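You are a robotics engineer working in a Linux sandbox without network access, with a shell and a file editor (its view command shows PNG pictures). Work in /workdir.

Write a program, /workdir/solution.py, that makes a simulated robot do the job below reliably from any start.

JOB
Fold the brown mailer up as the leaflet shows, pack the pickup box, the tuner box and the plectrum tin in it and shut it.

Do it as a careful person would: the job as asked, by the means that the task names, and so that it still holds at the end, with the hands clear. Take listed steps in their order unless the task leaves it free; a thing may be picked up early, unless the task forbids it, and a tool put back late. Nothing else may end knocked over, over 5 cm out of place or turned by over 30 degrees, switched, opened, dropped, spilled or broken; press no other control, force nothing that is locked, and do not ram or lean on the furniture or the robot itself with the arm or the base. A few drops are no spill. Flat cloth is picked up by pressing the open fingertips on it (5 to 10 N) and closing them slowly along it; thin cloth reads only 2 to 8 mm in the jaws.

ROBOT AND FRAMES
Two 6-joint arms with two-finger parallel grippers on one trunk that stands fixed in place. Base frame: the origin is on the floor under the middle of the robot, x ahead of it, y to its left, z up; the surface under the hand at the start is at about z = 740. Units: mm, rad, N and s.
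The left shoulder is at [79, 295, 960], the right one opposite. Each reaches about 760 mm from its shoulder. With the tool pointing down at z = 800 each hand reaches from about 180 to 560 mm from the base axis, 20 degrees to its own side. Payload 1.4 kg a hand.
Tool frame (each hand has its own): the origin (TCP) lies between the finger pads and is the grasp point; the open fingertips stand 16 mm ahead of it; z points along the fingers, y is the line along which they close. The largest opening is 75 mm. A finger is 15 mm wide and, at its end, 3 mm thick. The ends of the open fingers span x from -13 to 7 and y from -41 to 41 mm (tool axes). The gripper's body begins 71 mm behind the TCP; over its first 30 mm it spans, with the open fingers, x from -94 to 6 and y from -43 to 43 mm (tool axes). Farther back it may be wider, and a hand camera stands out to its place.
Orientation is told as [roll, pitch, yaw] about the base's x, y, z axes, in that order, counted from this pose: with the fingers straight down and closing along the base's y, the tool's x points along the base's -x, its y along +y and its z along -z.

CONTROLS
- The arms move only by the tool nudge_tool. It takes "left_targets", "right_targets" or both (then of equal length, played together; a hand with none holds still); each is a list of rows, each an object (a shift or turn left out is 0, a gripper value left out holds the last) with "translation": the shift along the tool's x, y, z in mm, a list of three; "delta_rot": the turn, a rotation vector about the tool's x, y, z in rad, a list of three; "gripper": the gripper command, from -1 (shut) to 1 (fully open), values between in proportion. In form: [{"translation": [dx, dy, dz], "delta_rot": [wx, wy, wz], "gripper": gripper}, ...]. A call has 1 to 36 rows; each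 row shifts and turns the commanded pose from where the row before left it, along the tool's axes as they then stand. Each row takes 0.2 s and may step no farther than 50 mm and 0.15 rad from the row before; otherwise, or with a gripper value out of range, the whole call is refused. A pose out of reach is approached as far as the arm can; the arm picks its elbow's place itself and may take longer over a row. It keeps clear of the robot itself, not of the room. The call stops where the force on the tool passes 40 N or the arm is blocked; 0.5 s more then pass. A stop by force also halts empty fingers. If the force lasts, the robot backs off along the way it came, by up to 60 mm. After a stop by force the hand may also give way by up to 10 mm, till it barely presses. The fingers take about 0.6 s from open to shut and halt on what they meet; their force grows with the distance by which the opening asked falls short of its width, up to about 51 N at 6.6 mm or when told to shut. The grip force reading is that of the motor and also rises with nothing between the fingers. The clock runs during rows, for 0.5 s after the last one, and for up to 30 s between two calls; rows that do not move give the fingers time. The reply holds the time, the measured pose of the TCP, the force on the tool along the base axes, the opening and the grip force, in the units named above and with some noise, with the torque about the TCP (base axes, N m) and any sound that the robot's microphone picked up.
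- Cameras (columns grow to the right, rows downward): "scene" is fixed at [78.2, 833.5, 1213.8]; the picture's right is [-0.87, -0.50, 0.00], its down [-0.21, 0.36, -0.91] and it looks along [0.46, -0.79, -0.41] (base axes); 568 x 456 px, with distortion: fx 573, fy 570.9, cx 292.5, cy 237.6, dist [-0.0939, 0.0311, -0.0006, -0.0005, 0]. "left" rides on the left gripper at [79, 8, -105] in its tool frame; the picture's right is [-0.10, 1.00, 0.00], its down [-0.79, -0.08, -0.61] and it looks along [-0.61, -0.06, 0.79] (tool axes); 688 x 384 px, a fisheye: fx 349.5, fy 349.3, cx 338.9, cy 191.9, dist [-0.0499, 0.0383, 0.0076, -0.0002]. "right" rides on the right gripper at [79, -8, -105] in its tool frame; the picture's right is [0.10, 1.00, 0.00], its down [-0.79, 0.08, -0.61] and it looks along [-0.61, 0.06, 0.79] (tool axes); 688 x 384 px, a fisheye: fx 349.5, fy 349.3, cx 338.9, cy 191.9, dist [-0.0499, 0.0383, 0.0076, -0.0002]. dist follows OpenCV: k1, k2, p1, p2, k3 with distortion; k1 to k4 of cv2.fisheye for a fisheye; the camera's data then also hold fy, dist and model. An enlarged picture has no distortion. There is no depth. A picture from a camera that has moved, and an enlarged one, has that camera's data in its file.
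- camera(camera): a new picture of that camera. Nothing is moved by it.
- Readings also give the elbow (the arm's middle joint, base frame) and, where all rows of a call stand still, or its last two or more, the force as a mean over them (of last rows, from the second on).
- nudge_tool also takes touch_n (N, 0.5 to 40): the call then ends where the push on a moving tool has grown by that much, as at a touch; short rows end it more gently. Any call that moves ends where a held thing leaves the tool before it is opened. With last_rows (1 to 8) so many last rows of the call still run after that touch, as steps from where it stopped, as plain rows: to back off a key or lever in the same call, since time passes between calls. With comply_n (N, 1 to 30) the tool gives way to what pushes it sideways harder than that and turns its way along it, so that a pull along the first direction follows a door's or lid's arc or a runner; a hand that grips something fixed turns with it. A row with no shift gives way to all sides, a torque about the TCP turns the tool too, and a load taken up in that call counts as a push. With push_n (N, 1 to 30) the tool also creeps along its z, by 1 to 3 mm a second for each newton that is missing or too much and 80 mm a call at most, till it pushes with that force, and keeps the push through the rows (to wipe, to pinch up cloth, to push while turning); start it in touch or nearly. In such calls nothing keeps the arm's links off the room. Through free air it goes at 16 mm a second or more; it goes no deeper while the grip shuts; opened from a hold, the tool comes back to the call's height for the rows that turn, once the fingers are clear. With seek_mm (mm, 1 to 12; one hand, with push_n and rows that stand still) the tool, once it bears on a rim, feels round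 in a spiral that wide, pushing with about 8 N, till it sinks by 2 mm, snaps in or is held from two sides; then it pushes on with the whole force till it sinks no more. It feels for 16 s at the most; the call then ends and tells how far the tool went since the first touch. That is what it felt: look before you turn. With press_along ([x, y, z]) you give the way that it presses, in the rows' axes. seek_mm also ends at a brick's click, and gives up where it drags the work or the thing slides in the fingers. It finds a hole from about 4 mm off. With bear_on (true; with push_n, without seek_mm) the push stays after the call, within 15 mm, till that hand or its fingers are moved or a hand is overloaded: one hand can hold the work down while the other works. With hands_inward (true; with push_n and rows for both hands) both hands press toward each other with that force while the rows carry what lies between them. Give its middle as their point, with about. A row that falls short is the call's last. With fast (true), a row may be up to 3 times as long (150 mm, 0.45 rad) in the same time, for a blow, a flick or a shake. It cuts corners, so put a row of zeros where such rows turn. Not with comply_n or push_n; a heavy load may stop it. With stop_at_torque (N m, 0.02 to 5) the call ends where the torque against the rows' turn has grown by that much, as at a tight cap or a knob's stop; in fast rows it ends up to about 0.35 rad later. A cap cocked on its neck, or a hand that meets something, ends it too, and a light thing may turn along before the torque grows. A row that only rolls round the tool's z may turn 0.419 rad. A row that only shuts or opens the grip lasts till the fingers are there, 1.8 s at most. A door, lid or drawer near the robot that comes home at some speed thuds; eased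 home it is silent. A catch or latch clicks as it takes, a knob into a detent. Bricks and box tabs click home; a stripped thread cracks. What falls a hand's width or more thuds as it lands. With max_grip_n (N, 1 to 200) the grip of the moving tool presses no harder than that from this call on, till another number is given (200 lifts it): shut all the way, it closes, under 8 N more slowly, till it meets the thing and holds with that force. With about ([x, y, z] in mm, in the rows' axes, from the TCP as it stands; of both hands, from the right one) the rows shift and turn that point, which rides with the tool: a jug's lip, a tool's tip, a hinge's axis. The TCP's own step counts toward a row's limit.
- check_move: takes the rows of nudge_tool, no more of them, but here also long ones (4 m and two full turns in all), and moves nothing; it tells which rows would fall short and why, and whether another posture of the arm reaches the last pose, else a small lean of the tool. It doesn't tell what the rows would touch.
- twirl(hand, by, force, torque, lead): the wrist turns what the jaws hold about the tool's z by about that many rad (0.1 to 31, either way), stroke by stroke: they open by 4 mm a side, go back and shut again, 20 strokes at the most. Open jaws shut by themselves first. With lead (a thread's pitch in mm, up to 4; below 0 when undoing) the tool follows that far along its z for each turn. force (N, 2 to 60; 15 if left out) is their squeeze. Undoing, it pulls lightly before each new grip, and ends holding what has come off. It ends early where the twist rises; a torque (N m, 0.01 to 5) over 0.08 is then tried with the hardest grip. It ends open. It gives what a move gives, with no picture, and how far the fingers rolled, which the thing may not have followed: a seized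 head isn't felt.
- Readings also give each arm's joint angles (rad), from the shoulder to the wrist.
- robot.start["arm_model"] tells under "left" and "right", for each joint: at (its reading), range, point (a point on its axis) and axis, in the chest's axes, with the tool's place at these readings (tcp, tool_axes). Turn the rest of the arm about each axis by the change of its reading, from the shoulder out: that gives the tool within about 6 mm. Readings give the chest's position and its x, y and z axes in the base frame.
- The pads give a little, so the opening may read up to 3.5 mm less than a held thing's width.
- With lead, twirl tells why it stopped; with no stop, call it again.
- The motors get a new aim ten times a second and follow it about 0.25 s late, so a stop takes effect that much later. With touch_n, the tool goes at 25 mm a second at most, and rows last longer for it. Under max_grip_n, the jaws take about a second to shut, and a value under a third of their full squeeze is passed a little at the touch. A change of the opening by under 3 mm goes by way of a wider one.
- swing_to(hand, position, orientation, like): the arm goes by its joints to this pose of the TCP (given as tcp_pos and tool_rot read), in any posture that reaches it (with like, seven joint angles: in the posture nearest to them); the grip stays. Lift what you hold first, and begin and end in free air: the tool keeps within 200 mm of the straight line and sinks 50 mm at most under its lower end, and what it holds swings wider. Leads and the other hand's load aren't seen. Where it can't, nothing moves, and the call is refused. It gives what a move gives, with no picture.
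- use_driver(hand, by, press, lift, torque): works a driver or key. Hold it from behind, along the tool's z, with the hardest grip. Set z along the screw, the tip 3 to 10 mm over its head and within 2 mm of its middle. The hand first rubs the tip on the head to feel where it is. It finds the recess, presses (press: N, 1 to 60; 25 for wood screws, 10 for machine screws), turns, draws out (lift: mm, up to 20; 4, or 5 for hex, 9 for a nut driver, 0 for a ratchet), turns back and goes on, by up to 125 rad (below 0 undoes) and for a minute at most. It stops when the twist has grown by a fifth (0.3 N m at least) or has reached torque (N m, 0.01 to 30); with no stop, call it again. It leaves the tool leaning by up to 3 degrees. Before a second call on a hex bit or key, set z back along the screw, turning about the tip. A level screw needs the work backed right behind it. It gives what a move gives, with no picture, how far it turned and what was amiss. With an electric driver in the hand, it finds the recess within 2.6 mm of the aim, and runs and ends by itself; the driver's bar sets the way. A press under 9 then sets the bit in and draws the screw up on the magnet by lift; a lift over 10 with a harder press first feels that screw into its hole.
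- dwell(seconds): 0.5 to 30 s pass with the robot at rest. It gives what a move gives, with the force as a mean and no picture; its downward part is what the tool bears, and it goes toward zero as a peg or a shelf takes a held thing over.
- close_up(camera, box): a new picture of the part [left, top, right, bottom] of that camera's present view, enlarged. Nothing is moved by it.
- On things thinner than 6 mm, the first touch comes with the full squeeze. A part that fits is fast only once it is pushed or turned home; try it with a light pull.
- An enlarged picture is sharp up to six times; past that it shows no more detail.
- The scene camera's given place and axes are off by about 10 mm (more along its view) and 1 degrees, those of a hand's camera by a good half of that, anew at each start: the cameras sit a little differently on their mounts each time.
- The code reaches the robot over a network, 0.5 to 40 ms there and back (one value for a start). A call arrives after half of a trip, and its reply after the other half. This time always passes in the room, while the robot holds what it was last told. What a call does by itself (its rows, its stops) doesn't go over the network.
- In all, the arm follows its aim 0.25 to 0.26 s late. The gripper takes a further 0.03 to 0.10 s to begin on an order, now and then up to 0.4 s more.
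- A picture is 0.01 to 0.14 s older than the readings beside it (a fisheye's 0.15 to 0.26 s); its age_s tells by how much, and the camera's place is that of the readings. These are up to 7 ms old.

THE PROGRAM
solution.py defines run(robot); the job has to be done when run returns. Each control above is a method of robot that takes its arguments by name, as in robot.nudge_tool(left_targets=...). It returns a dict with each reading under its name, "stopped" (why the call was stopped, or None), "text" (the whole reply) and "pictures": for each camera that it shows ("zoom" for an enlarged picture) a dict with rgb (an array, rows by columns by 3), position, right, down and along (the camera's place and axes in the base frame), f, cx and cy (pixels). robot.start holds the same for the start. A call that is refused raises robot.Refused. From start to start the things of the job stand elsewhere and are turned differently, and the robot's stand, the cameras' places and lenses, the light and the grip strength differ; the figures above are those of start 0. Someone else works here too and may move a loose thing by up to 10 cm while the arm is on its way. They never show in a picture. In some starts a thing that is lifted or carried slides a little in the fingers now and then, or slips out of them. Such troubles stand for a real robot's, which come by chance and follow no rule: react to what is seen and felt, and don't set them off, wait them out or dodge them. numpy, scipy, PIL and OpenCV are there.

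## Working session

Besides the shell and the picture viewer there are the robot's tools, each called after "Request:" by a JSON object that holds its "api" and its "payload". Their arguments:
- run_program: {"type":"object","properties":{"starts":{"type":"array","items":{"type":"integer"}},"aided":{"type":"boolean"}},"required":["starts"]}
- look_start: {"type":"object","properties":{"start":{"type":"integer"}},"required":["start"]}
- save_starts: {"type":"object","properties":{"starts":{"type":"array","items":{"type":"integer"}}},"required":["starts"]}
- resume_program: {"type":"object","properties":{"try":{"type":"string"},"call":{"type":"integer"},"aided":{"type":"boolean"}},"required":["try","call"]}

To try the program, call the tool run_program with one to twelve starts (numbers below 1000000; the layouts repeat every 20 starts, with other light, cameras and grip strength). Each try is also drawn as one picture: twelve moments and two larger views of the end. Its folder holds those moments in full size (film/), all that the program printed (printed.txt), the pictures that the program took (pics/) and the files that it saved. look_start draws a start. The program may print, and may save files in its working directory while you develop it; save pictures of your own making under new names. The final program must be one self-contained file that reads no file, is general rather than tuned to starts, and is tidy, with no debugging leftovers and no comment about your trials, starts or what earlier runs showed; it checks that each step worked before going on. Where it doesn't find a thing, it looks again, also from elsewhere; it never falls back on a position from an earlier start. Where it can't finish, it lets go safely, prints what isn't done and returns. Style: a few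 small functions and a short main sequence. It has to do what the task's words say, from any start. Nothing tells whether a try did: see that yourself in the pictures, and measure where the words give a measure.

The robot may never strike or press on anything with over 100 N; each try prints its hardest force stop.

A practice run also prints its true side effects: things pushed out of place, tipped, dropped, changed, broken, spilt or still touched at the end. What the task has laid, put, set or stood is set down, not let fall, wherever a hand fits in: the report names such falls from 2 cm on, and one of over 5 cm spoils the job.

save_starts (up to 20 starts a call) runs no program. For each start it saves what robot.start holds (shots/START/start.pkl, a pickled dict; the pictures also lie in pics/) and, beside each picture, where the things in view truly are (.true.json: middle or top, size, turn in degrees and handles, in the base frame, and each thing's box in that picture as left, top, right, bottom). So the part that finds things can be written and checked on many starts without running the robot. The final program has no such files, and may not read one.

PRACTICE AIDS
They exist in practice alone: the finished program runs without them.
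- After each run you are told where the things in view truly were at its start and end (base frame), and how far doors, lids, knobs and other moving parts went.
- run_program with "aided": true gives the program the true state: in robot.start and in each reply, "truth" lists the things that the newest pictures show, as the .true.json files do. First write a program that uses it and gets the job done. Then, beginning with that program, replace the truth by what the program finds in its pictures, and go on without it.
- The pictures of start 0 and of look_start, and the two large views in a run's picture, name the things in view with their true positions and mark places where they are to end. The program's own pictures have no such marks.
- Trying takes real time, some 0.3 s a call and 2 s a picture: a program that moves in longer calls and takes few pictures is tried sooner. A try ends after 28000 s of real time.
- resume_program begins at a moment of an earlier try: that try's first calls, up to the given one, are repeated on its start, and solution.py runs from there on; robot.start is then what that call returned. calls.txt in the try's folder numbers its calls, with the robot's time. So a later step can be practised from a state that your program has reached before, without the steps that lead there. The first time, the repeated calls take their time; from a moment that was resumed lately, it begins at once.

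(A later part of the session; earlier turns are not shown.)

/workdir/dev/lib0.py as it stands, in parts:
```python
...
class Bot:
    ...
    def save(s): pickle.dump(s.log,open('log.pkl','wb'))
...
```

```bash
cd /workdir && sed -n 212,310p runs/096_start40007/log.txt | cut -c1-260
```

```text
== packing the plectrum tin 0 826.5
pick plectrum tin -1 3 0 32 2.1
   sight plectrum tin 92.5 [ 665.2 -206.6   71.3] true [ 657.6 -204.8 -109.5] z748.0 t0
   sight plectrum tin 92.6 [ 666.3 -206.1   70.4] true [ 657.6 -204.8 -109.5] z748.0 t0
[388]grasped l:-76,297,227 e-1,-2,-2 F-1,-0,-0 w74 r:282,-213,5 e0,-0,-0 F-1,-1,1 w58 pt@673,-206,748,-19,0
[389]lifted l:-75,297,227 e-1,-2,-2 F-1,0,-0 w74 r:278,-214,33 e-4,-1,-10 F-3,-0,-1 w58 pt@668,-207,774,-19,1
[390]aside l:-75,297,227 e-1,-2,-2 F-1,-0,0 w74 r:205,-187,44 e-2,-1,1 F-7,0,-1 w58 pt@578,-181,772,91,4
[391]set l:-75,297,227 e-1,-2,-2 F-1,-0,-0 w74 r:206,-187,4 e-0,-1,-1 F5,-1,4 w58 pt@593,-180,749,91,1
[392] l:-75,297,227 e-1,-2,-2 F0,-0,-0 w74 r:210,-186,5 e3,-0,-0 F-3,-0,0 w68 pt@594,-180,748,91,0
[393]left l:-75,297,227 e-1,-2,-2 F-0,0,-0 w74 r:211,-202,29 e4,-0,-1 F6,1,-1 w68 
[394] l:-75,297,228 e0,0,0 F-1,1,0 w74 r:206,-233,23 e0,0,0 F-5,-0,-2 w75 
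   STOP stopped in row 2 (right hand): the force on the tool passed its limit at 40 N (the readings are from after the stop); the commanded pose is now the measured one ['stops so far: 1, the hardest at 40 N', 'stopped in row 2 (right hand): the force on the t
TROUBLE stopped in row 2 (right hand): the force on the tool passed its limit at 40 N (the readings are from after the stop); the commanded pose is now the me
[398] l:-75,296,258 e-1,-1,-61 F-1,-1,-1 w74 r:214,-232,31 e7,0,8 F5,-0,-0 w75 
   FAR 5 left [ 299.3  298.3 1093.5] 35.6 [-0.  -0.   1.5  1.5  1.5 -0. ]
   STOP None ['stops so far: 1, the hardest at 40 N']
[402] l:-75,296,258 e0,0,0 F-1,-1,-0 w74 r:214,-249,41 e0,0,0 F5,0,0 w75 
   FAR 5 right [ 596.7 -276.6  883. ] 10.7 [-0.   1.1  0.5  1.4  1.  -1.6]
   STOP stopped in row 2 (right hand): the force on the tool passed its limit at 40 N (the readings are from after the stop); the commanded pose is now the measured one ['stops so far: 2, the hardest at 40 N', 'stopped in row 2 (right hand): the force on the t
[407]look [380.    3.    1.3] q31 | err [-1.5 -0.6  0.9]
== packing the plectrum tin 1 863.3
pick plectrum tin -1 2 0 12 -2.9
   sight plectrum tin 81.6 [ 587.6 -177.5    1.2] true [ 578.8 -180.1    0.5] z748.0 t0
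   sight plectrum tin 83.7 [ 589.8 -177.9    1.2] true [ 578.8 -180.1    0.5] z748.0 t0
[416]grasped l:-76,298,229 e-3,-1,0 F-1,-1,-0 w74 r:202,-188,6 e0,-2,2 F7,1,1 w38 pt@595,-180,748,91,0
[417]lifted l:-76,298,229 e-2,-1,0 F0,-1,-0 w74 r:198,-188,42 e-3,-2,-0 F-7,-1,-2 w38 pt@587,-182,781,91,1
[418]over l:-76,298,229 e-2,-1,0 F-1,0,-1 w74 r:-2,-6,92 e-2,-2,-1 F-1,-1,-0 w38 pt@389,1,835,182,20
[421]look [380.5   2.5   1.3] q30 | err [-1.  -1.1  0.9]
[422]in l:-83,174,171 e-1,2,1 F0,0,-0 w74 r:11,-5,60 e1,-2,-1 F-1,-1,0 w38 pt@402,2,803,181,16
[423]set l:-83,174,171 e-1,2,1 F-0,1,0 w74 r:12,-2,46 e-1,1,0 F1,2,3 w38 pt@404,5,789,182,12
[424] l:-83,174,171 e-1,2,1 F0,-0,1 w74 r:13,-1,47 e-0,2,1 F-1,-0,0 w48 pt@405,5,786,182,0
[425]left l:-83,174,171 e-1,2,1 F0,-0,-0 w74 r:8,-8,72 e0,2,-3 F1,1,-1 w48 
   packed plectrum tin 83.7 [13.6  6.5 90.3] true [391.5   6.6  91.5] z786.0 t0
[435]look [380.5   2.    1.7] q32 | err [-1.  -1.6  1.2]
== the lid's wings 0 904.5
[437]gripped l:59,69,113 e0,1,-2 F0,0,1 w2 r:-89,-166,166 e1,1,-4 F-0,-0,0 w75 bm@390,2,741,2,0 pb@403,3,752,182,0 tb@404,4,769,182,0 pt@401,5,786,182,0 llw=2
[438]stood l:61,69,113 e-3,1,-2 F-1,0,1 w2 r:-89,-166,166 e1,1,-4 F0,-1,0 w75 bm@391,2,741,1,0 pb@404,3,752,182,0 tb@404,4,769,181,0
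[441]look [377.    0.5   1. ] q30 lw=9 | err [-0.5 -3.2  0.5]
[443]gripped l:64,71,113 e-3,1,-2 F-2,1,1 w2 r:64,-98,120 e1,-1,1 F1,-1,0 w2 bm@391,2,742,1,0 pb@404,4,752,181,0 pt@401,5,786,181,0
[444]bent l:64,71,113 e-2,1,-2 F-1,0,0 w2 r:53,-94,121 e-1,0,2 F-1,-0,-0 w2 bm@392,3,742,1,0 pb@405,4,752,181,0 tb@405,5,770,181,0 pt@402,6,786,181,0 rlw=32
[445]let go l:65,71,113 e-2,1,-2 F-1,2,1 w2 r:25,-142,150 e-0,2,-1 F2,1,-1 w44 bm@392,3,741,1,0 tb@405,5,769,181,0 rlw=26
[446]behind l:64,71,113 e-2,1,-2 F-2,-0,-0 w2 r:93,-113,111 e-2,2,-4 F1,1,-0 w41 bm@392,3,742,1,0
[447]round l:65,72,113 e-1,2,-2 F-1,2,1 w2 r:60,-53,121 e2,-11,1 F-3,-4,1 w17 bm@392,5,742,1,0 pb@405,6,752,181,0 tb@406,7,770,181,0 pt@403,7,786,182,0 rlw=147
[448]squeezed l:64,73,113 e-2,2,-2 F-1,3,0 w2 r:61,-51,121 e0,-11,2 F-2,-3,0 w4 bm@390,7,742,0,0 pb@402,7,752,180,0 tb@403,8,770,179,0 pt@400,9,786,180,0 llw=5 rlw=172
   N 54.3
[449] l:66,158,152 e-3,1,-2 F-1,-0,0 w40 r:59,-47,121 e-2,-7,2 F-3,-1,1 w4 bm@389,13,742,-2,0 pb@402,13,752,178,0 tb@402,14,770,178,0 pt@399,15,786,179,0 llw=11
[450] l:-80,170,168 e2,-2,-2 F1,-0,1 w75 r:59,-46,121 e-2,-7,2 F-2,-1,0 w4 pb@402,14,752,178,0 tb@402,15,770,178,0 pt@399,16,786,178,0
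[452]look [376.   11.5  -2. ] q30 rw=-3 | err [ 0.6 -3.2  0.5] rw:172
[453] l:64,98,119 e0,0,0 F1,1,0 w60 r:62,-53,121 e-2,-6,3 F-2,-1,1 w4 bm@389,15,742,-2,0 pb@401,16,753,178,0 tb@402,17,770,178,0 pt@399,18,787,178,0
[454]gripped l:63,98,119 e-1,0,1 F-0,0,0 w2 r:62,-53,121 e-2,-5,2 F-1,-2,-0 w4 tb@401,17,770,178,0 llw=-0
[455]bent l:53,96,121 e-0,2,1 F-1,1,0 w2 r:63,-52,121 e-2,-5,2 F-3,-2,-0 w4 bm@389,16,742,-1,0 pb@401,16,753,179,0 tb@402,17,770,178,0 pt@399,18,787,179,0 llw=32 l=0
[456]let go l:26,143,151 e0,-1,1 F1,0,-0 w44 r:62,-52,121 e-2,-5,2 F-1,-1,-0 w4 bm@389,16,742,-2,0 pb@401,16,753,178,0 llw=25
[457]behind l:95,115,114 e-0,0,-1 F2,0,-1 w41 r:62,-52,121 e-2,-5,2 F-1,-0,1 w4 
[458]round l:56,49,119 e-2,7,0 F-1,1,-1 w17 r:63,-53,121 e-2,-5,2 F-1,0,1 w4 bm@389,15,742,-2,0 pt@399,18,787,178,0 llw=160
[459]squeezed l:60,47,119 e-1,8,-0 F-2,3,0 w7 r:63,-54,121 e-2,-6,2 F-1,-2,-0 w4 bm@389,14,742,-2,0 pb@401,14,752,178,0 tb@402,15,770,178,0 pt@399,16,786,178,0 llw=172
   N 8.8
[461]off l:63,142,121 e-1,-1,2 F-4,-1,1 w56 r:64,-143,123 e-0,-0,4 F-3,1,-1 w55 bm@390,14,741,-1,0 pb@403,14,752,179,0 tb@403,15,769,179,0 pt@400,16,786,179,0 llw=104 rlw=104
[466]look [376.   14.   -1.3] q29 lw=102 rw=102 | err [-0.5 -1.7  0.2]
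== shutting the lid 0 992.0
[468]hold l:-1,86,60 e1,3,-3 F-0,2,21 w14 r:-81,-176,173 e0,-1,3 F-0,-0,-0 w75 bm@391,10,741,-1,0 pb@403,11,752,179,0 tb@404,12,769,179,0 pt@401,13,786,179,0 liw=88
[469]bear l:-1,86,60 e1,2,-3 F0,3,21 w14 r:-81,-176,173 e0,-1,3 F0,0,-1 w75 
[472]look [376.5  11.   -1.7] q29 | err [-1.  -0.7 -0.1]
[473] l:-2,88,60 e1,2,-3 F0,2,21 w14 r:73,-45,194 e1,1,2 F1,0,0 w60 lwt=92
[474]gripped l:-2,89,60 e1,2,-3 F0,3,21 w14 r:72,-46,191 e0,0,-0 F0,-1,0 w2 
[475]c84 l:-2,88,60 e1,2,-4 F-0,1,22 w14 r:61,-47,191 e-0,-1,0 F2,0,2 w2 tf=21 l=3
[476]c84 l:-2,88,60 e1,2,-4 F-0,1,22 w14 r:52,-48,184 e1,-2,1 F-1,0,4 w2 tf=52
[477]c76 l:-2,89,60 e1,2,-4 F-1,2,21 w14 r:60,-48,172 e0,-2,1 F-2,1,3 w2 bm@391,10,742,-1,0 pb@404,11,752,179,0 tb@404,12,770,179,0 tf=91 l=-6
   FAR 1 right [426.9 -51.  909.9] 9.8 [ 0.5  0.5  2.6 -1.5  0.9 -1.5]
[478]c100 l:-2,88,60 e1,2,-4 F1,2,22 w14 r:18,-46,177 e-1,0,2 F1,-1,1 w2 bm@391,10,741,-1,0 tb@404,12,769,179,0 lwt=94 liw=86 tf=63 l=9
[479]c115 l:-2,88,60 e1,2,-4 F0,1,22 w14 r:-5,-46,173 e1,0,5 F4,2,-0 w2 pb@403,11,752,179,0 pt@401,12,786,179,0 tf=52 l=18
   FAR 1 right [362.3 -49.1 909.7] 2.5 [ 0.6  0.3  2.9 -1.5  1.  -1.3]
[480]c126 l:-2,89,60 e1,3,-4 F-0,3,22 w14 r:-22,-44,166 e0,2,6 F1,-2,5 w2 bm@391,10,742,-1,1 pb@403,11,753,179,1 tb@403,12,770,178,1 pt@400,13,787,179,1 tf=43 l=28
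   FAR 2 right [345.2 -48.6 898. ] 13.4 [ 0.6  0.3  2.9 -1.5  1.1 -1.4]
[481]c118 l:-2,89,60 e1,2,-4 F-0,2,20 w14 r:-8,-47,172 e2,-1,6 F-0,-1,-0 w2 bm@390,10,742,-1,0 pb@403,11,752,178,0 tb@403,11,770,178,0 pt@400,13,786,179,0 tf=49 l=21
   FAR 1 right [357.7 -49.  907.4] 3.8 [ 0.6  0.3  2.9 -1.5  1.1 -1.3]
[482]c109 l:-2,88,60 e1,2,-4 F-1,-0,21 w14 r:7,-48,178 e2,-2,4 F-0,0,-0 w2 bm@390,10,741,-2,0 tb@403,11,769,178,0 pt@400,12,786,179,0 tf=51 l=12
[483]let go l:-2,88,60 e1,2,-4 F0,2,22 w14 r:-25,-114,185 e-2,0,-3 F3,1,-1 w44 bw=91
[484] l:-2,88,60 e1,2,-4 F-1,1,20 w14 r:-82,-173,169 e-2,-0,-1 F-0,-0,-0 w75 pb@403,10,752,178,0 tf=44
[486]look [377.5  11.5  -2. ] q27 b=87 l=19 f=46 | err [ 1.  -0.2  0.5] l:11
[487]above l:-4,87,60 e1,2,-4 F-0,0,21 w14 r:42,1,212 e1,1,2 F-0,-0,-1 w75 
[488]v114,54 l:-4,87,60 e1,2,-4 F0,1,21 w14 r:5,-2,170 e1,-2,-1 F3,1,2 w75 tf=60 l=23
[489]v130,70 l:-4,87,60 e1,2,-4 F-1,2,22 w14 r:-24,-2,132 e0,-2,-2 F-1,-2,1 w64 tf=73 l=41
[490]v135,82 l:-4,87,60 e1,2,-4 F-1,2,21 w14 r:-27,-4,116 e-2,-3,-2 F-1,-1,3 w64 tf=77 l=48
[491]v136,95 l:-4,87,60 e1,2,-4 F-0,1,22 w14 r:-24,-4,108 e-3,-4,-2 F-1,1,2 w60 tf=87 l=51
[492]v136,108 l:-4,87,60 e1,2,-4 F-0,1,21 w14 r:-21,-4,103 e-5,-4,-3 F-3,-0,2 w54 tf=97 l=54
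[493]v138,115 l:-4,87,60 e1,2,-4 F1,2,20 w14 r:-18,-4,101 e-5,-4,-1 F-5,-1,3 w54 bm@390,10,741,-1,0 tf=102
   [494] left the tool
[495]v141,119 l:-4,87,60 e1,2,-4 F-1,2,20 w14 r:-21,-3,96 e-8,-3,-1 F-6,-1,5 w52 l=59 fw=91
[496]v147,119 l:-4,87,60 e1,2,-4 F-0,1,21 w14 r:-26,-3,87 e-11,-3,-3 F-5,-1,10 w52 bm@391,10,741,-1,0 pb@403,10,752,179,0 tf=95 l=67
[497]v155,119 l:-3,87,60 e1,2,-4 F1,3,22 w14 r:-29,-2,79 e-12,-2,-0 F-10,-3,11 w54 tb@404,11,769,178,0 pt@401,12,786,179,0 tf=92 l=71
[498]off flap l:-4,87,60 e1,2,-4 F0,2,22 w14 r:-32,-3,72 e-8,-3,-8 F-1,0,2 w66 tb@404,11,769,179,0 l=82 tf=63
[499]pressed l:-4,87,60 e1,2,-4 F-0,2,21 w14 r:-34,-3,74 e3,-3,3 F-3,-1,8 w72 l=86 tf=50
[500]off l:-4,87,60 e1,2,-4 F0,2,22 w14 r:-33,-4,162 e3,-4,-7 F-0,-1,-1 w72 l=48
[501] l:-4,86,67 e1,1,3 F0,1,2 w12 r:-33,-4,162 e4,-4,-7 F1,0,-0 w72 bm@391,9,741,-1,0 pb@403,9,752,179,0 tb@403,10,769,179,0 pt@400,11,786,179,0
[502] l:-7,100,70 e-2,-0,-2 F-1,-0,-0 w12 r:-33,-4,162 e4,-4,-7 F1,0,-0 w72 bm@390,9,741,-1,0 pb@403,10,752,179,0 tb@403,11,769,179,0 pt@400,12,786,179,0
[505] l:-89,168,168 e2,1,-2 F0,-0,0 w75 r:-77,-174,169 e2,-1,-1 F-1,0,0 w75 riw=91
[509]look [376.5   9.   -1. ] q36 l=51 lw=106 | err [ 0.  -1.7  0.5]
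== shutting the lid 1 1061.9
[511]hold l:-3,85,60 e-1,2,-4 F0,5,23 w14 r:-79,-170,169 e2,-1,-1 F0,0,0 w75 bm@391,5,741,-1,0 pb@403,6,752,179,0 tb@403,7,769,179,0 pt@400,8,786,179,0
```

```bash
cd /workdir && cat src/h_handling.py
```

```text
# ---------------------------------------------------------------- moving the things

WORK_X = 382


class Bench:
    """What is known of the table: the room on it, the things' frames, and the mailer's frame and angles."""

    def __init__(self, rig, box):
        self.box, self.angles, self.things, self.hold = box, dict.fromkeys(PANELS, 0), {}, None
        views = []
        for x, y, ahead in ((300, 120, -8), (420, 120, 15), (420, 230, 15), (330, 230, 0)):
            rig.move({side: [(frame(leaning(side, 0, ahead), (x, side * y, 965)), 75)] for side in NAME})
            views += [rig.look(side) for side in NAME]
        for name in THINGS:
            share, T = max((sight_thing(view, name) for view in views), key=lambda sight: sight[0])
            self.things[name] = T if share > .55 else search_thing(rig, name, 0)
        self.room = Room(views, box, self.things)
        self.lane = self.room.lane()
        self.station = on_table(WORK_X, self.lane, 0)

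    def look(self, rig, *sides, aims=()):
        """Find the mailer's place and angles anew with the given hands, or both; from elsewhere if need be."""
        sides = sides or NAME
        for back, out, up, inward in ((85, 170, 170, 30), (85, 135, 215, 20), (45, 215, 195, 38)):
            place = np.maximum(self.box[:3, 3] + (-back, 0, up), (285, -np.inf, 0))
            ahead = 4 + min(0, self.box[0, 3] - back - 285) / 4
            rig.move({side: [tool(place + (0, side * out, 0), leaning(side, inward, ahead)), 75] for side in sides}, free=True, rest=1)
            seen = sight_mailer(rig, [rig.look(side) for side in sides], self.box, self.angles, dict(aims))
            if seen:
                self.box, self.angles = seen
                return
        raise Failed('the mailer is not to be seen')

    def confirm(self, rig, side):
        """Look with the free hand whether the mailer is still where the other hand has gone for it."""
        before = self.box
        self.look(rig, side)
        if np.greater(gap(before, self.box), (25, .2)).any():
            raise Failed('the mailer is no longer where it was')

    def crowding(self, name, points):
        """How deep points of a hand would be in what stands around a thing."""
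        height = np.clip(2 * (15 - self.room.at(points)), -100, 120)
        for other, T in self.things.items():
            if other != name:
                height = np.maximum(height, 30 - 3 * outside(T, THINGS[other], points))
        if self.angles['back'] > 45:
            height = np.maximum(height, 250 - 10 * outside(self.box @ frame(p=(10, 0, 0)), (140, 270), points))
        return np.clip(height + TABLE - points[:, 2], 0, 40).max()


def drag(rig, bench, side, target):
    """Slide the mailer to a place by the panel that a hand holds."""
    for pulls_left in (3, 2, 1, 0):
        bench.look(rig, -side)
        if rig[side].width < 1:
            raise Failed('the card has left the fingers')
        if not pulls_left or np.less(gap(bench.box, target), (9, .06)).all():
            return
        carry(rig, side, [blend(bench.box, target, share) @ inverse(bench.box) for share in (.25, .5, .75, 1)], step=12, tag='dragged')
        bench.box = target


def flatter_wing(bench):
    """The side at which the lid is better gripped; the left, if both will do."""
    return LEFT if bench.angles['left wing'] < max(45, bench.angles['right wing']) else RIGHT


def restation(rig, bench, aside=0, slack=(22, .17)):
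    """Bring a mailer that has strayed back to its station, or so far to the left of it, by its raised lid."""
    side, target = flatter_wing(bench), bench.station @ frame(p=(0, aside, 0))
    if np.greater(gap(bench.box, target), slack).any():
        hold_lid(rig, side, bench.box, bench.angles)
        drag(rig, bench, side, target)
        rig.go(side, 44, backed(rig[side].goal, 105), step=25)
        bench.look(rig)


def give_room(rig, bench, name):
    """Have the mailer at its station, or farther off where its wing would keep a hand from a thing."""
    u, v, _ = apply(inverse(bench.station), bench.things[name][:3, 3])
    restation(rig, bench, -np.sign(v) * np.clip(np.interp(u, (115, 260), (205, 160)) - abs(v), 0, 90))


def search_thing(rig, name, lane):
    """Look for a thing from one place after another."""
    for x, y, ahead in ((330, 240, 0), (420, 250, 15), (300, 240, -10), (330, 330, 0), (430, 330, 20)):
        rig.move({side: [(frame(leaning(side, 5, ahead), (x, lane + side * y, 965)), 75)] for side in NAME})
        share, T = max((sight_thing(rig.look(side), name) for side in NAME), key=lambda sight: sight[0])
        if share > .55:
            return T
    raise Failed(f'the {name} is not to be seen')


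def spun(T, degrees):
    return T @ frame(turn((0, 0, 1), degrees))


class Grasp:
    """A hold on a thing: across its width, or after an odd number of quarter turns its length, with the fingers slanting."""

    def __init__(self, name, side, quarters, askew, slant):
        self.name, self.side, self.quarters, self.askew, self.slant = name, side, quarters, askew, slant
        self.width = THINGS[name][1 - quarters % 2]
        self.opening = min(75, self.width + 22 + abs(askew) / 2)
        self.packs = quarters % 2 == 0 and 10 < slant < 35
        R = leaning(side, 0, slant)
        self.hold = frame(R, (*-(R @ (-5, 0, 10))[:2], 3.5 - (R @ lowest_tip(R, 0))[2]))

    def pose(self, T, askew=0):
        return spun(T, 90 * self.quarters + askew) @ self.hold

    def cost(self, bench, T, askew=0):
        pose = self.pose(T, askew)
        return (bench.crowding(self.name, apply(pose, np.vstack(hand_shape(self.opening)))) + abs(self.slant - 12) / 8 + abs(askew) / 3
                + 3 * pose[0, 0] + 2 * (self.quarters % 2) + 8 * (self.side * (T[1, 3] - bench.box[1, 3]) < 0))

    def is_kept(self, rig):
        return rig[self.side].opening == 0 and abs(rig[self.side].width - self.width) < 7

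    def in_reach(self, rig, T, askew=0):
        pose = self.pose(T, askew)
        return rig[self.side].reaches(backed(pose, 90), frame(p=(0, 0, 35)) @ pose, frame(p=(6, 0, 0)) @ pose)


def grasps(rig, bench, name, penalty):
    """The holds on a thing that are in reach, best first."""
    T = bench.things[name]
    holds = [Grasp(name, side, quarters, askew, slant) for side in NAME for quarters in range(4) for askew in (0, -18, 18)
             for slant in (0, 12, 22, 32, 42) if THINGS[name][1 - quarters % 2] + abs(askew) < 66]
    holds.sort(key=lambda hold: hold.cost(bench, T, hold.askew) + penalty * (not hold.packs))
    return (hold for hold in holds if hold.in_reach(rig, T, hold.askew))


def keep_out(bench, wing=None):
    """Distance of each cell from where the mailer and the hands will come low over the table."""
    work, outline = bench.station, [(u, v, 0) for u, v in mirrored(OUTLINE)]
    zones = [apply(work, corners((length, 2 * v, 0))[[0, 2, 6, 4]] + (u, 0, 0)) for u, length, v in ((-15, 100, 290), (5, 220, 190), (75, 350, 160))]
    if wing:
        zones += [apply(blend(bench.box, flat_station(bench), share), outline) for share in np.linspace(0, 1, 6)]
        zones += [apply(bench.box, corners((90, 100, 0))[[0, 2, 6, 4]] + (195, wing * 130, 0))]
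        zones += [apply(work, corners((190, 458, 0))[[0, 2, 6, 4]] - (40, 0, 0))]
    mask = np.ones(Room.CELLS.shape[:2], 'u1')
    for zone in zones:
        cv2.fillPoly(mask, [np.round((zone - Room.CELLS[0, 0])[:, 1::-1] / 5).astype('i4')], 0)
    return 5 * (distance_transform_edt(mask) - distance_transform_edt(1 - mask))


def flat_station(bench):
    """Where the blank is laid square to the robot: no nearer to the leaflet than need be."""
    return on_table(np.clip(bench.box[0, 3], 300, 345), bench.lane, 0)


def footprint(name, T):
    size = THINGS[name]
    return apply(T, grid(np.linspace(-.5, .5, 5) * size[0], np.linspace(-.5, .5, 3) * size[1], 0).reshape(-1, 3))


def free_spot(rig, bench, hold, spare):
    """A place out of the way at which a held thing can be put down, and later be taken for packing."""
    name, here = hold.name, bench.things[hold.name]

    def merit(T):
        points = footprint(name, T)
        gaps = [outside(other, THINGS[key], points).min() - 14 for key, other in bench.things.items() if key != name]
        margin = min(bench.room.at(points).min() - 20, bench.room.at(points, spare).min(), *gaps)
        return min(margin, 20) - np.linalg.norm(T[:2, 3] - here[:2, 3]) / 50 - 3 * abs(T[1, 0])

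    spots = [on_table(x, bench.lane + hold.side * v, yaw) for x in range(290, 640, 10) for v in range(150, 420, 10) for yaw in (0, 45, 90, 135)]
    spots = [spun(T, half) for T in sorted(spots, key=merit, reverse=True)[:250] for half in (0, 180)]
    spots.sort(key=lambda T: hold.cost(bench, T) / 2 - merit(T))
    for T in spots:
        if hold.in_reach(rig, T) and any(Grasp(name, hold.side, q, 0, slant).in_reach(rig, T) for q in (0, 2) for slant in (12, 25)):
            return T
    raise Failed(f'there is no room to put the {name} aside')


def beside(bench, side, R=None):
    """A pose beside the mailer, at which a hand may turn freely."""
    return frame(leaning(side) if R is None else R, (335, bench.lane + side * 260, TABLE + 135))


def still_there(rig, bench, side, name):
    """Look at a thing from nearby and note its place; False if that is not where it was."""
    before = bench.things[name]
    share, T = sight_thing(rig.look(side), name)
    note('   sight', name, share * 100., flat_place(T) if share else '', truthing(name))
    if share < .55:
        T = search_thing(rig, name, bench.lane)
    T = bench.things[name] = min((T, spun(T, 180)), key=lambda T: gap(T, before)[1])
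    return share >= .55 and np.less(gap(T, before), (12, .2)).all()


def pick(rig, bench, name, penalty):
    """Take a thing up; gives the hold. One that will not do for packing counts as worse by the penalty."""
    for looks in (2, 2, 2, 1, 1, 0):
        if bench.angles['back'] > 45:
            give_room(rig, bench, name)
        hold = next(grasps(rig, bench, name, penalty), None)
        if hold is None:
            raise Failed(f'the {name} is out of reach')
        side, pose = hold.side, hold.pose(bench.things[name], hold.askew)
        note('pick', name, side, hold.quarters, hold.askew, hold.slant, hold.cost(bench, bench.things[name], hold.askew))
        rig.move({side: [(beside(bench, side), hold.opening), beside(bench, side, pose[:3, :3])], -side: [parked(-side)]})
        for count, distance in enumerate((90, 45)):
            rig.go(side, backed(hold.pose(bench.things[name], hold.askew), distance), free=True)
            if count < looks and not still_there(rig, bench, side, name):
                break
        else:
            T = bench.things[name]
            rig.go(side, hold.pose(T, hold.askew), step=10)
            rig.go(side, 0, rest=2, tag='grasped')
            hold.hold[::2, 3] = (inverse(spun(T, 90 * hold.quarters + hold.askew)) @ rig[side].pose)[::2, 3]
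            if hold.is_kept(rig):
                bench.hold = hold
                carry(rig, side, [frame(p=(0, 0, 38))], step=15, tag='lifted')
                if hold.is_kept(rig):
                    return hold
        rig.go(side, hold.opening, backed(pose, 90), beside(bench, side, pose[:3, :3]))
    raise Failed(f'the {name} could not be taken up')


def lower(rig, hold, pose):
    """Lower a held thing till it bears; False if something is in the way."""
    rig.go(hold.side, pose, 3 * DOWN, step=6, tag='set')
    return rig[hold.side].pose[2, 3] < pose[2, 3] + 7


def release(rig, hold):
    rig.go(hold.side, FREE, hold.width + 9, rest=2)
    rig.go(hold.side, backed(rig[hold.side].goal, 30), step=10, tag='left')


def put_aside(rig, bench, hold, spare):
    side, lift = hold.side, frame(p=(0, 0, 38))
    for _ in range(4):
        spot = free_spot(rig, bench, hold, spare)
        pose = hold.pose(spot)
        halfway = on_table(*np.mean([flat_place(T @ inverse(hold.hold)) for T in (rig[side].goal, pose)], 0)) @ hold.hold
        rig.go(side, lift @ halfway, lift @ pose, step=25, free=True, tag='aside')
        if not hold.is_kept(rig) or lower(rig, hold, pose):
            break
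        rig.go(side, (lift @ pose, FREE), step=15)
        spare = np.minimum(spare, outside(spot, THINGS[hold.name], Room.CELLS) - 25)
    release(rig, hold)
    bench.things[hold.name] = spot
    rig.go(side, (backed(pose, 90), 75))
    still_there(rig, bench, side, hold.name)
    rig.go(side, beside(bench, side, pose[:3, :3]), beside(bench, side))


def put_in(rig, bench, hold, level):
    """Bring a thing into the mailer from the front and set it down at a level; True if it is then seen there."""
    def at(u, v, w, ahead):
        R = turn((0, 1, 0), -ahead) @ turn((0, 0, 1), -90 * side)
        return bench.box @ tool(vec(u, side * v, w), R, vec(0, 0, THINGS[hold.name][2] / 2)) @ hold.hold

    side, here = hold.side, rig[hold.side].goal
    way = [beside(bench, side), at(-35, 190, 110, 15), at(-25, 70, 105, 20), at(0, 0, 95, 20)]
    rig.go(side, backed(here, 50), beside(bench, side, here[:3, :3]), *way, step=30, free=True, tag='over')
    bench.confirm(rig, -side)
    if hold.is_kept(rig):
        rig.go(side, at(10, 0, max(50, level + 25), 16), step=10, free=True, tag='in')
        lower(rig, hold, at(13, 0, level + 10, 12))
        release(rig, hold)
        rig.go(side, at(8, 0, level + 55, 16), step=15)
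    rig.go(side, way[-1], (at(-20, 10, 125, 20), 75), step=25)
    share, T = sight_thing(rig.look(side), hold.name, level)
    note('   packed', hold.name, share * 100., flat_place(inverse(bench.box) @ T) if share else '', truthing(hold.name))
    rig.go(side, *way[-2::-1])
    return share > .3 and outside(bench.box, (70, 110), T[:3, 3]) == 0
```

```bash
cd /workdir && ls runs/096_start40007/ | head -20; sed -n '388,404p' runs/096_start40007/calls.txt | cut -c1-700; cat src/b_arms.py
```

```text
calls.txt
film
film.png
log.txt
looks.pkl
pics
printed.txt
s395_trouble.png
s643_end.png
solution.py
388 838.9 s nudge_tool
389 840.0 s nudge_tool
390 844.6 s nudge_tool
391 846.7 s nudge_tool
392 848.2 s nudge_tool
393 849.5 s nudge_tool
394 851.1 s nudge_tool
395 851.1 s close_up
396 852.0 s nudge_tool
397 853.1 s nudge_tool
398 853.8 s nudge_tool
399 854.6 s nudge_tool
400 855.5 s nudge_tool
401 856.3 s nudge_tool
402 857.1 s nudge_tool
403 860.8 s nudge_tool
404 862.0 s dwell
# ---------------------------------------------------------------- arms

def hand_shape(opening):
    """Points on the two fingers, the gripper's body and its camera, in the tool's axes."""
    slices = ((16, -8, 2), (0, -20, 6.5), (-20, -35, 12), (-40, -55, 19), (-58, -97, 24))
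    finger = vec(*[(x, opening / 2 + y, z) for z, back, thick in slices for x in (4, back / 2, back) for y in (0, thick)])
    body = vec(*[(x, y, z) for x in (4, -46, -97) for y in (-43, 0, 43) for z in (-71, -90)])
    return finger, finger * (1, -1, 1), body, vec((100, 25, -105), (100, -25, -105), (-76, 0, -200))


class Arm:
    """One arm: its model, its errors (joint offsets, base, camera mount) and its present aim."""
    JOINTS = [0, 1, 3, 4, 5, 6]
    STIFFNESS = vec(80, 80, 80, 10, 10, 10) * 1000
    SPREAD = np.r_[[.012] * 3, [.04] * 3, [10] * 3, [.005] * 3, [5] * 3, [.009] * 3]

    def __init__(self, side, start):
        self.side, self.name = side, NAME[side]
        model, chest = start['arm_model'][self.name], vec(*start['chest position'])
        self.at, limits, points, axes = (np.array(model[k])[self.JOINTS] for k in ('at', 'range', 'point', 'axis'))
        self.range = (limits + [.045, -.045]).T
        self.range[0, 2] = .45
        self.points, self.axes = points + chest, axes / np.linalg.norm(axes, axis=1)[:, None]
        self.home = frame(Rotation.from_matrix(np.array(model['tool_axes']).T).as_matrix(), model['tcp'] + chest)
        self.errors = np.zeros(18)
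        self.read(start)
        self.opening = self.width
        self.relax()
        self.start_afresh()

    def relax(self):
        """Aim at where the arm is, with no push."""
        self.aim, self.push, self.bearing, self.contact = self.joints, np.zeros(3), False, TIP

    def start_afresh(self):
        """Count the next rows from where the arm is."""
        self.sent = np.r_[self.joints, self.opening]

    def chain(self, joints):
        """The tool pose as the robot reckons it, and the joints' points and axes."""
        R, t, points, axes = np.eye(3), np.zeros(3), [], []
        for point, axis, angle in zip(self.points, self.axes, joints - self.at):
            points.append(R @ point + t)
            axes.append(R @ axis)
            R = R @ rotation(axis * angle)
            t = points[-1] - R @ point
        return frame(R, t) @ self.home, np.array(points), np.array(axes)

    def solve(self, T, joints, limits=(-np.inf, np.inf)):
        """The joint angles near the given ones for a reckoned pose, and the miss that is left."""
        for _ in range(40):
            now, points, axes = self.chain(joints)
            miss = np.r_[T[:3, 3] - now[:3, 3], 150 * rotvec(T[:3, :3] @ now[:3, :3].T)]
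            J = np.vstack([np.cross(axes, now[:3, 3] - points).T, 150 * axes.T])
            wanted = joints + 1e-6 * np.sign(J.T @ miss)
            J *= np.clip(wanted, *limits) == wanted
            step = np.linalg.solve(J.T @ J + (4 + np.linalg.norm(miss) * 20) * np.eye(6), J.T @ miss)
            if abs(step).max() < 3e-5:
                break
            joints = np.clip(joints + step * min(1, .4 / abs(step).max()), *limits)
        return joints, np.linalg.norm(miss)

    def base(self, errors):
        shoulder = frame(p=self.points[0])
        return shoulder @ offset(errors[6:12]) @ inverse(shoulder)

    def true_pose(self, joints, errors=None):
        errors = self.errors if errors is None else errors
        return self.base(errors) @ self.chain(joints + errors[:6])[0]

    def true_camera(self, joints, given, errors=None):
        errors = self.errors if errors is None else errors
        mount = frame(p=(79, 0, -105))
        in_tool = mount @ offset(errors[12:]) @ inverse(mount) @ inverse(self.chain(joints)[0]) @ given
        return self.true_pose(joints, errors) @ in_tool

    def joints_for(self, T, near=None):
        near = self.aim if near is None else near
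        joints, miss = self.solve(inverse(self.base(self.errors)) @ T, near + self.errors[:6], self.range + self.errors[:6])
        return joints - self.errors[:6], miss

    def reaches(self, *poses):
        joints = self.at
        for T in poses:
            joints, miss = self.joints_for(T, joints)
            if miss > 1:
                return False
        return True

    def read(self, reply):
        R = Rotation.from_euler('xyz', reply[self.name + '_tool_rot']).as_matrix() * [-1, 1, -1]
        rough = np.array(reply[self.name + '_joint angles'])[self.JOINTS]
        self.joints = self.solve(frame(R, reply[self.name + '_tcp_pos']), rough)[0]
        self.width = reply[self.name + '_grip_width']
        self.force = vec(*reply[self.name + '_ft_force'])

    @property
    def pose(self):
        return self.true_pose(self.joints)

    @property
    def goal(self):
        return self.true_pose(self.aim)

    def leg(self, waypoint):
        """Pose, force and opening before and after a waypoint."""
        before = [self.goal, self.push, self.opening]
        after = list(before)
        for part in waypoint if isinstance(waypoint, tuple) else (waypoint,):
            after[2 - np.ndim(part)] = part
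        return before, after

    def head_for(self, T, push, opening):
        """Aim at a true pose; gives the joints and the opening to ask for, so that the fingertips push with a force there."""
        self.aim, miss = self.joints_for(T)
        if miss > 2: far(self.name, T[:3, 3], miss, self.aim)
        if miss > 30 and not S.get('fake'):
            raise Failed(f'the {self.name} hand cannot reach {T[:3, 3].round()}')
        self.push, self.opening = push, opening
        pose, points, axes = self.chain(self.aim)
        levers = np.cross(axes, apply(pose, self.contact) - points)
        give = levers @ push / self.STIFFNESS
        give /= max(1, np.linalg.norm(give @ levers) / 138, abs(give[1]) / .14)
        return np.r_[np.clip(self.aim + give, *self.range), opening]

    def row(self, target):
        step = inverse(self.chain(self.sent[:6])[0]) @ self.chain(target[:6])[0]
        self.sent = target
        return {'translation': step[:3, 3].tolist(), 'delta_rot': rotvec(step[:3, :3]).tolist(),
                'gripper': float(np.clip(target[6] / 37.5 - 1, -1, 1))}

    def fall_short(self, start, end, miss):
        """Note where the command stands after a row that missed its end by a distance and an angle."""
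        length = gap(self.chain(start[:6])[0], self.chain(end[:6])[0])
        self.sent = end + (start - end) * min(1, np.sum(miss * vec(1, 100)) / (length @ vec(1, 100) + 1e-6))


class Rig:
    """Both arms and the cameras, in true coordinates."""

    def __init__(self, robot):
        self.robot = robot
        self.arms = {side: Arm(side, robot.start) for side in NAME}
        self.reply, self.clicks = robot.start, 0

    def __getitem__(self, side):
        return self.arms[side]

    def take(self, reply):
        self.reply = reply
        self.clicks += 'click' in reply['text']
        for arm in self.arms.values():
            arm.read(reply)

    def move(self, paths, step=40, rest=0, free=False, **options):
        """Play paths {side: [waypoint, ...]} together.

        A waypoint is a pose, an opening, a force to push with, or a tuple of these; what it leaves out stays.
        """
        plan = []
        for k in range(max(map(len, paths.values()))):
            legs = {self[side]: self[side].leg(path[k] if k < len(path) else ()) for side, path in paths.items()}
            count = max(self.steps(a[0], b[0], step, np.linalg.norm(a[1] - b[1]) * 2) for a, b in legs.values())
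            for share in np.arange(1, count + 1) / count:
                plan.append({arm: arm.head_for(blend(a[0], b[0], share), *(x + share * (y - x) for x, y in zip(a[1:], b[1:])))
                             for arm, (a, b) in legs.items()})
        done = self.play(plan + plan[-1:] * (rest + free), **options)
        for side in paths if free else ():
            self[side].start_afresh()
        return done

    def play(self, plan, **options):
        """Send a plan, a list of {arm: joints and opening}; False if a pose was out of reach."""
        for arm in plan[0]:
            arm.bearing = options.get('bear_on', False)
        loose = [arm for arm in self.arms.values() if not arm.bearing]
        pressing, shortfalls = {arm: arm.sent for arm in loose if arm.push.any()}, 0
        while plan and shortfalls < 4:
            plan, before = self.in_rows(plan), {arm: arm.sent for arm in plan[0]}
            rows = {arm.name + '_targets': [arm.row(entry[arm]) for entry in plan[:36]] for arm in plan[0]}
            try:
                self.take(self.robot.nudge_tool(**rows, **options))
            except self.robot.Refused as refusal:
                for arm in before:
                    arm.sent = before[arm]
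                raise Failed(str(refusal)) from refusal
            stop = self.reply['stopped']
            short = re.findall(r'(\w+) hand out of reach.*?row (\d+).*?short by ([\d.]+) mm and ([\d.]+)', self.reply['text'])
            if stop and 'left the tool' in stop:
                for arm in loose:
                    arm.start_afresh()
                first = {**pressing, **{arm: arm.sent for arm in plan[0]}}
                plan = self.in_rows([first], 12) + [{**first, **entry} for entry in plan[int(re.search(r'row (\d+)', stop)[1]):] or plan[-1:]]
            elif stop:
                for arm in self.arms.values():
                    arm.relax()
                    arm.start_afresh()
                raise Failed(stop)
            elif short:
                row, misses = int(short[0][1]), {name: vec(*miss) for name, _, *miss in short}
                for arm in plan[0]:
                    arm.fall_short([before, *plan][row - 1][arm], plan[row - 1][arm], misses.get(arm.name, 0))
                plan, shortfalls = plan[row:], shortfalls + 1
                note('   short', row, short, len(plan))
            else:
                if 'out of reach' in self.reply['text']: note('   UNPARSED', self.reply['text'][:400])
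                plan = plan[36:]
        return not shortfalls

    def in_rows(self, plan, step=44):
        """The plan with no step longer than a row may be."""
        rows = [{arm: arm.sent for arm in plan[0]}]
        for entry in plan:
            before = rows[-1]
            count = max(self.steps(arm.chain(before[arm][:6])[0], arm.chain(entry[arm][:6])[0], step) for arm in entry)
            rows += [{arm: before[arm] + (entry[arm] - before[arm]) * k / count for arm in entry} for k in range(1, count + 1)]
        return rows[1:]

    @staticmethod
    def steps(A, B, step, more=0):
        distance, angle = gap(A, B)
        return max(1, int(np.ceil(max((distance + more) / step, angle * 320 / min(step * 2.5, max(step, 40))))))

    def go(self, side, *path, **options):
        return self.move({side: path}, **options)

    def look(self, side):
        """A picture from a hand's camera, once the arm has stopped swinging."""
        self.take(self.robot.dwell(seconds=.7))
        return View(self.robot.camera(camera=NAME[side])['pictures'][NAME[side]], self[side])
```

View /workdir/runs/096_start40007/s395_trouble.png

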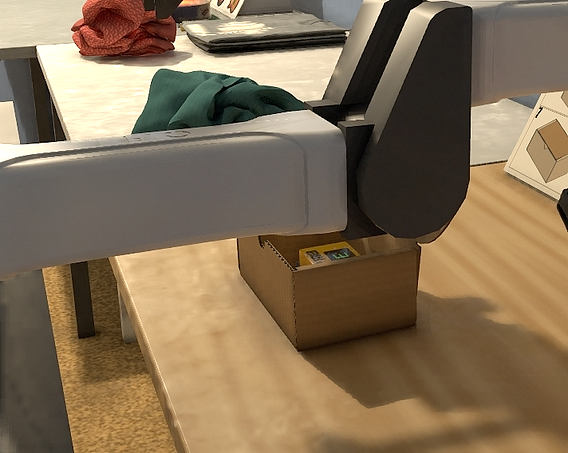

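```bash
cd /workdir && grep -n -A14 'packing the plectrum' runs/088_start40007/log.txt | cut -c1-200; grep -h '^pick' runs/09[4-6]*/log.txt runs/088*/log.txt | awk '{print $(NF-4),$(NF-3),$(NF-2),$(NF-1)}' | sort | uniq -c | sort -rn | head -40; cat dev/off.py | head -60
```

```text
196:== packing the plectrum tin 0 852.4
197-pick plectrum tin -1 0 -18 32 11.6
198-   sight plectrum tin 87.3 [ 666.7 -202.2   70.7] true [ 657.5 -204.4 -109.5] z748.0 t0
199-pick plectrum tin -1 3 0 32 2.1
200-   sight plectrum tin 92.5 [ 666.8 -206.8   71.1] true [ 657.5 -204.4 -109.5] z748.0 t0
201-   sight plectrum tin 92.6 [ 667.1 -205.9   70.1] true [ 657.5 -204.4 -109.5] z748.0 t0
202-[375]grasped r:286,-202,6 e-1,1,1 F0,1,0 w58 
203-[376]lifted r:282,-202,35 e-4,1,-8 F4,1,-1 w58 pt@668,-205,775,-19,1
204-[377]aside r:211,-179,51 e1,1,6 F-7,-0,-1 w58 pt@576,-183,771,90,4
205-[378]set r:207,-180,5 e-3,-0,-2 F6,0,4 w58 pt@591,-180,748,90,1
206-[379] r:208,-180,5 e-2,0,-1 F-1,-0,0 w68 pt@593,-180,748,90,0
207-[380]left r:207,-196,23 e-3,0,-8 F-3,1,0 w68 
208-   FAR 1 right [ 590.  -238.3  836.3] 11.2 [ 0.   1.2  0.5  1.3  1.  -1.5]
209-   sight plectrum tin 49.1 [ 608.  -164.4  172.8] true [ 577.7 -179.7   -0.5] z748.0 t0
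210-[384] l:-55,261,209 e0,0,0 F0,0,-0 w75 r:-45,-216,211 e0,0,0 F2,0,1 w75 
--
216:== packing the plectrum tin 1 906.1
217-pick plectrum tin -1 2 0 12 -2.9
218-   sight plectrum tin 63.3 [ 602.4 -173.3    1.1] true [ 577.7 -179.7   -0.5] z748.0 t0
219-pick plectrum tin -1 2 18 22 4.6
220-   sight plectrum tin 82.0 [ 582.7 -176.2    0.7] true [ 577.7 -179.7   -0.5] z748.0 t0
221-pick plectrum tin -1 2 0 12 -2.9
222-   sight plectrum tin 81.6 [ 586.  -176.9    0.7] true [ 577.7 -179.7   -0.5] z748.0 t0
223-   sight plectrum tin 85.7 [ 588.1 -178.1    0.3] true [ 577.7 -179.7   -0.5] z748.0 t0
224-[415]grasped r:205,-176,3 e-1,-2,-1 F2,0,1 w38 
225-[416]lifted r:201,-177,31 e-5,-3,-11 F-1,-1,-0 w38 pt@587,-182,774,90,1
226-[417]over r:1,-8,87 e-1,-3,-4 F-1,-1,0 w38 pt@392,-6,832,179,19
227-[418]in r:11,-4,58 e-1,1,-0 F-1,-1,-0 w38 pt@402,-1,803,179,16
228-[419]set r:11,-3,43 e-3,1,0 F0,0,3 w38 tb@407,2,772,180,8 pt@403,0,789,180,12
229-[420] r:13,-3,45 e-1,1,1 F-1,-1,0 w48 tb@408,3,769,180,0 pt@405,0,786,180,0
230-[421]left r:9,-8,70 e1,3,-2 F1,1,-0 w48 
     74 -1 0 0 12
     58 1 0 0 12
     33 -1 2 0 12
     20 1 2 0 12
     10 -1 3 0 12
      8 1 0 0 22
      8 -1 2 0 32
      5 -1 0 0 22
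      4 1 0 0 32
      4 -1 3 0 22
      4 -1 0 -18 22
      4 -1 0 -18 12
      3 -1 3 0 32
      3 -1 0 18 12
      2 1 0 18 12
      2 -1 2 18 22
      1 1 2 0 22
      1 1 0 0 0
      1 1 0 -18 42
      1 1 0 -18 12
      1 -1 2 18 32
      1 -1 2 0 22
      1 -1 0 18 32
      1 -1 0 18 22
      1 -1 0 -18 32
"""offline helpers: exec(open('dev/off.py').read())"""
import pickle,glob,os,sys,numpy as np
for f in sorted(glob.glob('/workdir/src/[a-y]_*.py')): exec(compile(open(f).read(),f,'exec'))
np.set_printoptions(precision=2,suppress=True,linewidth=200)
def note(*a): pass
def far(*a): pass
def peek(*a): pass
S={'fake':1}
def start(i): return pickle.load(open(f'/workdir/shots/{i}/start.pkl','rb'))
ARMS={s:Arm(s,start(4)) for s in (1,-1)}
def margin(s,T,near=None):
    a=ARMS[s]; q=a.at if near is None else near
    for k in (.33,.66,1): q,miss=a.joints_for(blend(a.home,T,k),q)
    m=np.minimum(q-a.range[0],a.range[1]-q)
    return (f'{m.min():.2f}j{m.argmin()}' if miss<1 else f'  x{min(miss,99):2.0f} '),q
```

```bash
cd /workdir && ls runs/096_start40007/pics | sed -n '1,200p' | paste -sd' ' | cut -c1-2500; ls runs/096_start40007/film; sed -n 208,216p runs/088_start40007/log.txt | cut -c1-250
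```

```text
000_left.json 000_left.png 000_right.json 000_right.png 000_scene.json 000_scene.png 004_left.json 004_left.png 009_right.json 009_right.png 013_right.json 013_right.png 018_left.json 018_left.png 021_left.json 021_left.png 025_left.json 025_left.png 028_left.json 028_left.png 032_left.json 032_left.png 036_left.json 036_left.png 041_right.json 041_right.png 044_right.json 044_right.png 048_right.json 048_right.png 051_right.json 051_right.png 055_right.json 055_right.png 058_right.json 058_right.png 062_right.json 062_right.png 068_left.json 068_left.png 070_right.json 070_right.png 073_left.json 073_left.png 076_right.json 076_right.png 079_left.json 079_left.png 081_right.json 081_right.png 085_left.json 085_left.png 087_right.json 087_right.png 092_left.json 092_left.png 096_left.json 096_left.png 108_left.json 108_left.png 113_left.json 113_left.png 115_right.json 115_right.png 122_left.json 122_left.png 138_right.json 138_right.png 143_right.json 143_right.png 166_right.json 166_right.png 171_right.json 171_right.png 175_left.json 175_left.png 177_right.json 177_right.png 184_left.json 184_left.png 199_left.json 199_left.png 202_right.json 202_right.png 208_right.json 208_right.png 221_left.json 221_left.png 223_right.json 223_right.png 230_left.json 230_left.png 247_left.json 247_left.png 249_right.json 249_right.png 256_right.json 256_right.png 273_left.json 273_left.png 275_right.json 275_right.png 281_right.json 281_right.png 289_right.json 289_right.png 319_left.json 319_left.png 321_right.json 321_right.png 328_left.json 328_left.png 336_left.json 336_left.png 364_left.json 364_left.png 366_right.json 366_right.png 370_left.json 370_left.png 373_left.json 373_left.png 382_right.json 382_right.png 390_left.json 390_left.png 394_left.json 394_left.png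 396_right.json 396_right.png 400_right.json 400_right.png 404_right.json 404_right.png 412_left.json 412_left.png 420_right.json 420_right.png 424_left.json 424_left.png 426_right.json 426_right.png 431_right.json 431_right.png 434_right.json 434_right.png 443_zoom.json 443_zoom.png 453_left.json 453_left.png 455_right.json 455_right.png 459_right.json 459_right.png 462_right.json 462_right.png 470_left.json 470_left.png 478_right.json 478_right.png 482_left.json 482_left.png 484_right.json 484_right.png 490_right.json 490_right.png 502_left.json 502_left.png 515_left.json 515_left.png 517_right.json 517_right.png 523_right.json 523_right.png 537_right.json 537_right.png 559_left.json 559_left.png 5
00_0s.png
01_35s.png
02_73s.png
03_111s.png
04_160s.png
05_270s.png
06_422s.png
07_610s.png
08_833s.png
09_983s.png
10_1153s.png
11_1291s.png
   FAR 1 right [ 590.  -238.3  836.3] 11.2 [ 0.   1.2  0.5  1.3  1.  -1.5]
   sight plectrum tin 49.1 [ 608.  -164.4  172.8] true [ 577.7 -179.7   -0.5] z748.0 t0
[384] l:-55,261,209 e0,0,0 F0,0,-0 w75 r:-45,-216,211 e0,0,0 F2,0,1 w75 
   STOP stopped in row 14 (right hand): the arm was blocked; the commanded pose is now the measured one ['stops so far: 1', 'stopped in row 14 (right hand): the arm was blocked; the commanded pose is now the measured one']
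TROUBLE stopped in row 14 (right hand): the arm was blocked; the commanded pose is now the measured one
   FAR 3 left [ 327.6  268.4 1074.7] 24.8 [0.  0.1 1.4 1.5 1.5 0. ]
   FAR 3 right [ 334.9 -226.4 1076.6] 18.1 [0.2 0.1 1.3 1.5 1.5 0.2]
[396]look [381.   -1.5  -0.7] q33 | err [ 0.8 -1.5 -0.2] lt:91 li:88 rfe:90
== packing the plectrum tin 1 906.1
```

```bash
cd /workdir && python3 - <<E
from PIL import Image
d='runs/096_start40007/'
ims=[Image.open(d+p).convert('RGB') for p in ('pics/431_right.png','pics/459_right.png','film/08_833s.png','pics/087_right.png')]
W=Image.new('RGB',(1376,840))
W.paste(ims[0],(0,0));W.paste(ims[1],(688,0));W.paste(ims[2].resize((568,456)),(0,384));W.paste(ims[3],(688,384))
W.save('/tmp/a.png')
E
cat runs/096_start40007/printed.txt | cut -c1-250 | head -20
```

```text
Trouble with packing the plectrum tin: stopped in row 2 (right hand): the force on the tool passed its limit at 40 N (the readings are from after the stop); the commanded pose is now the measured one
```

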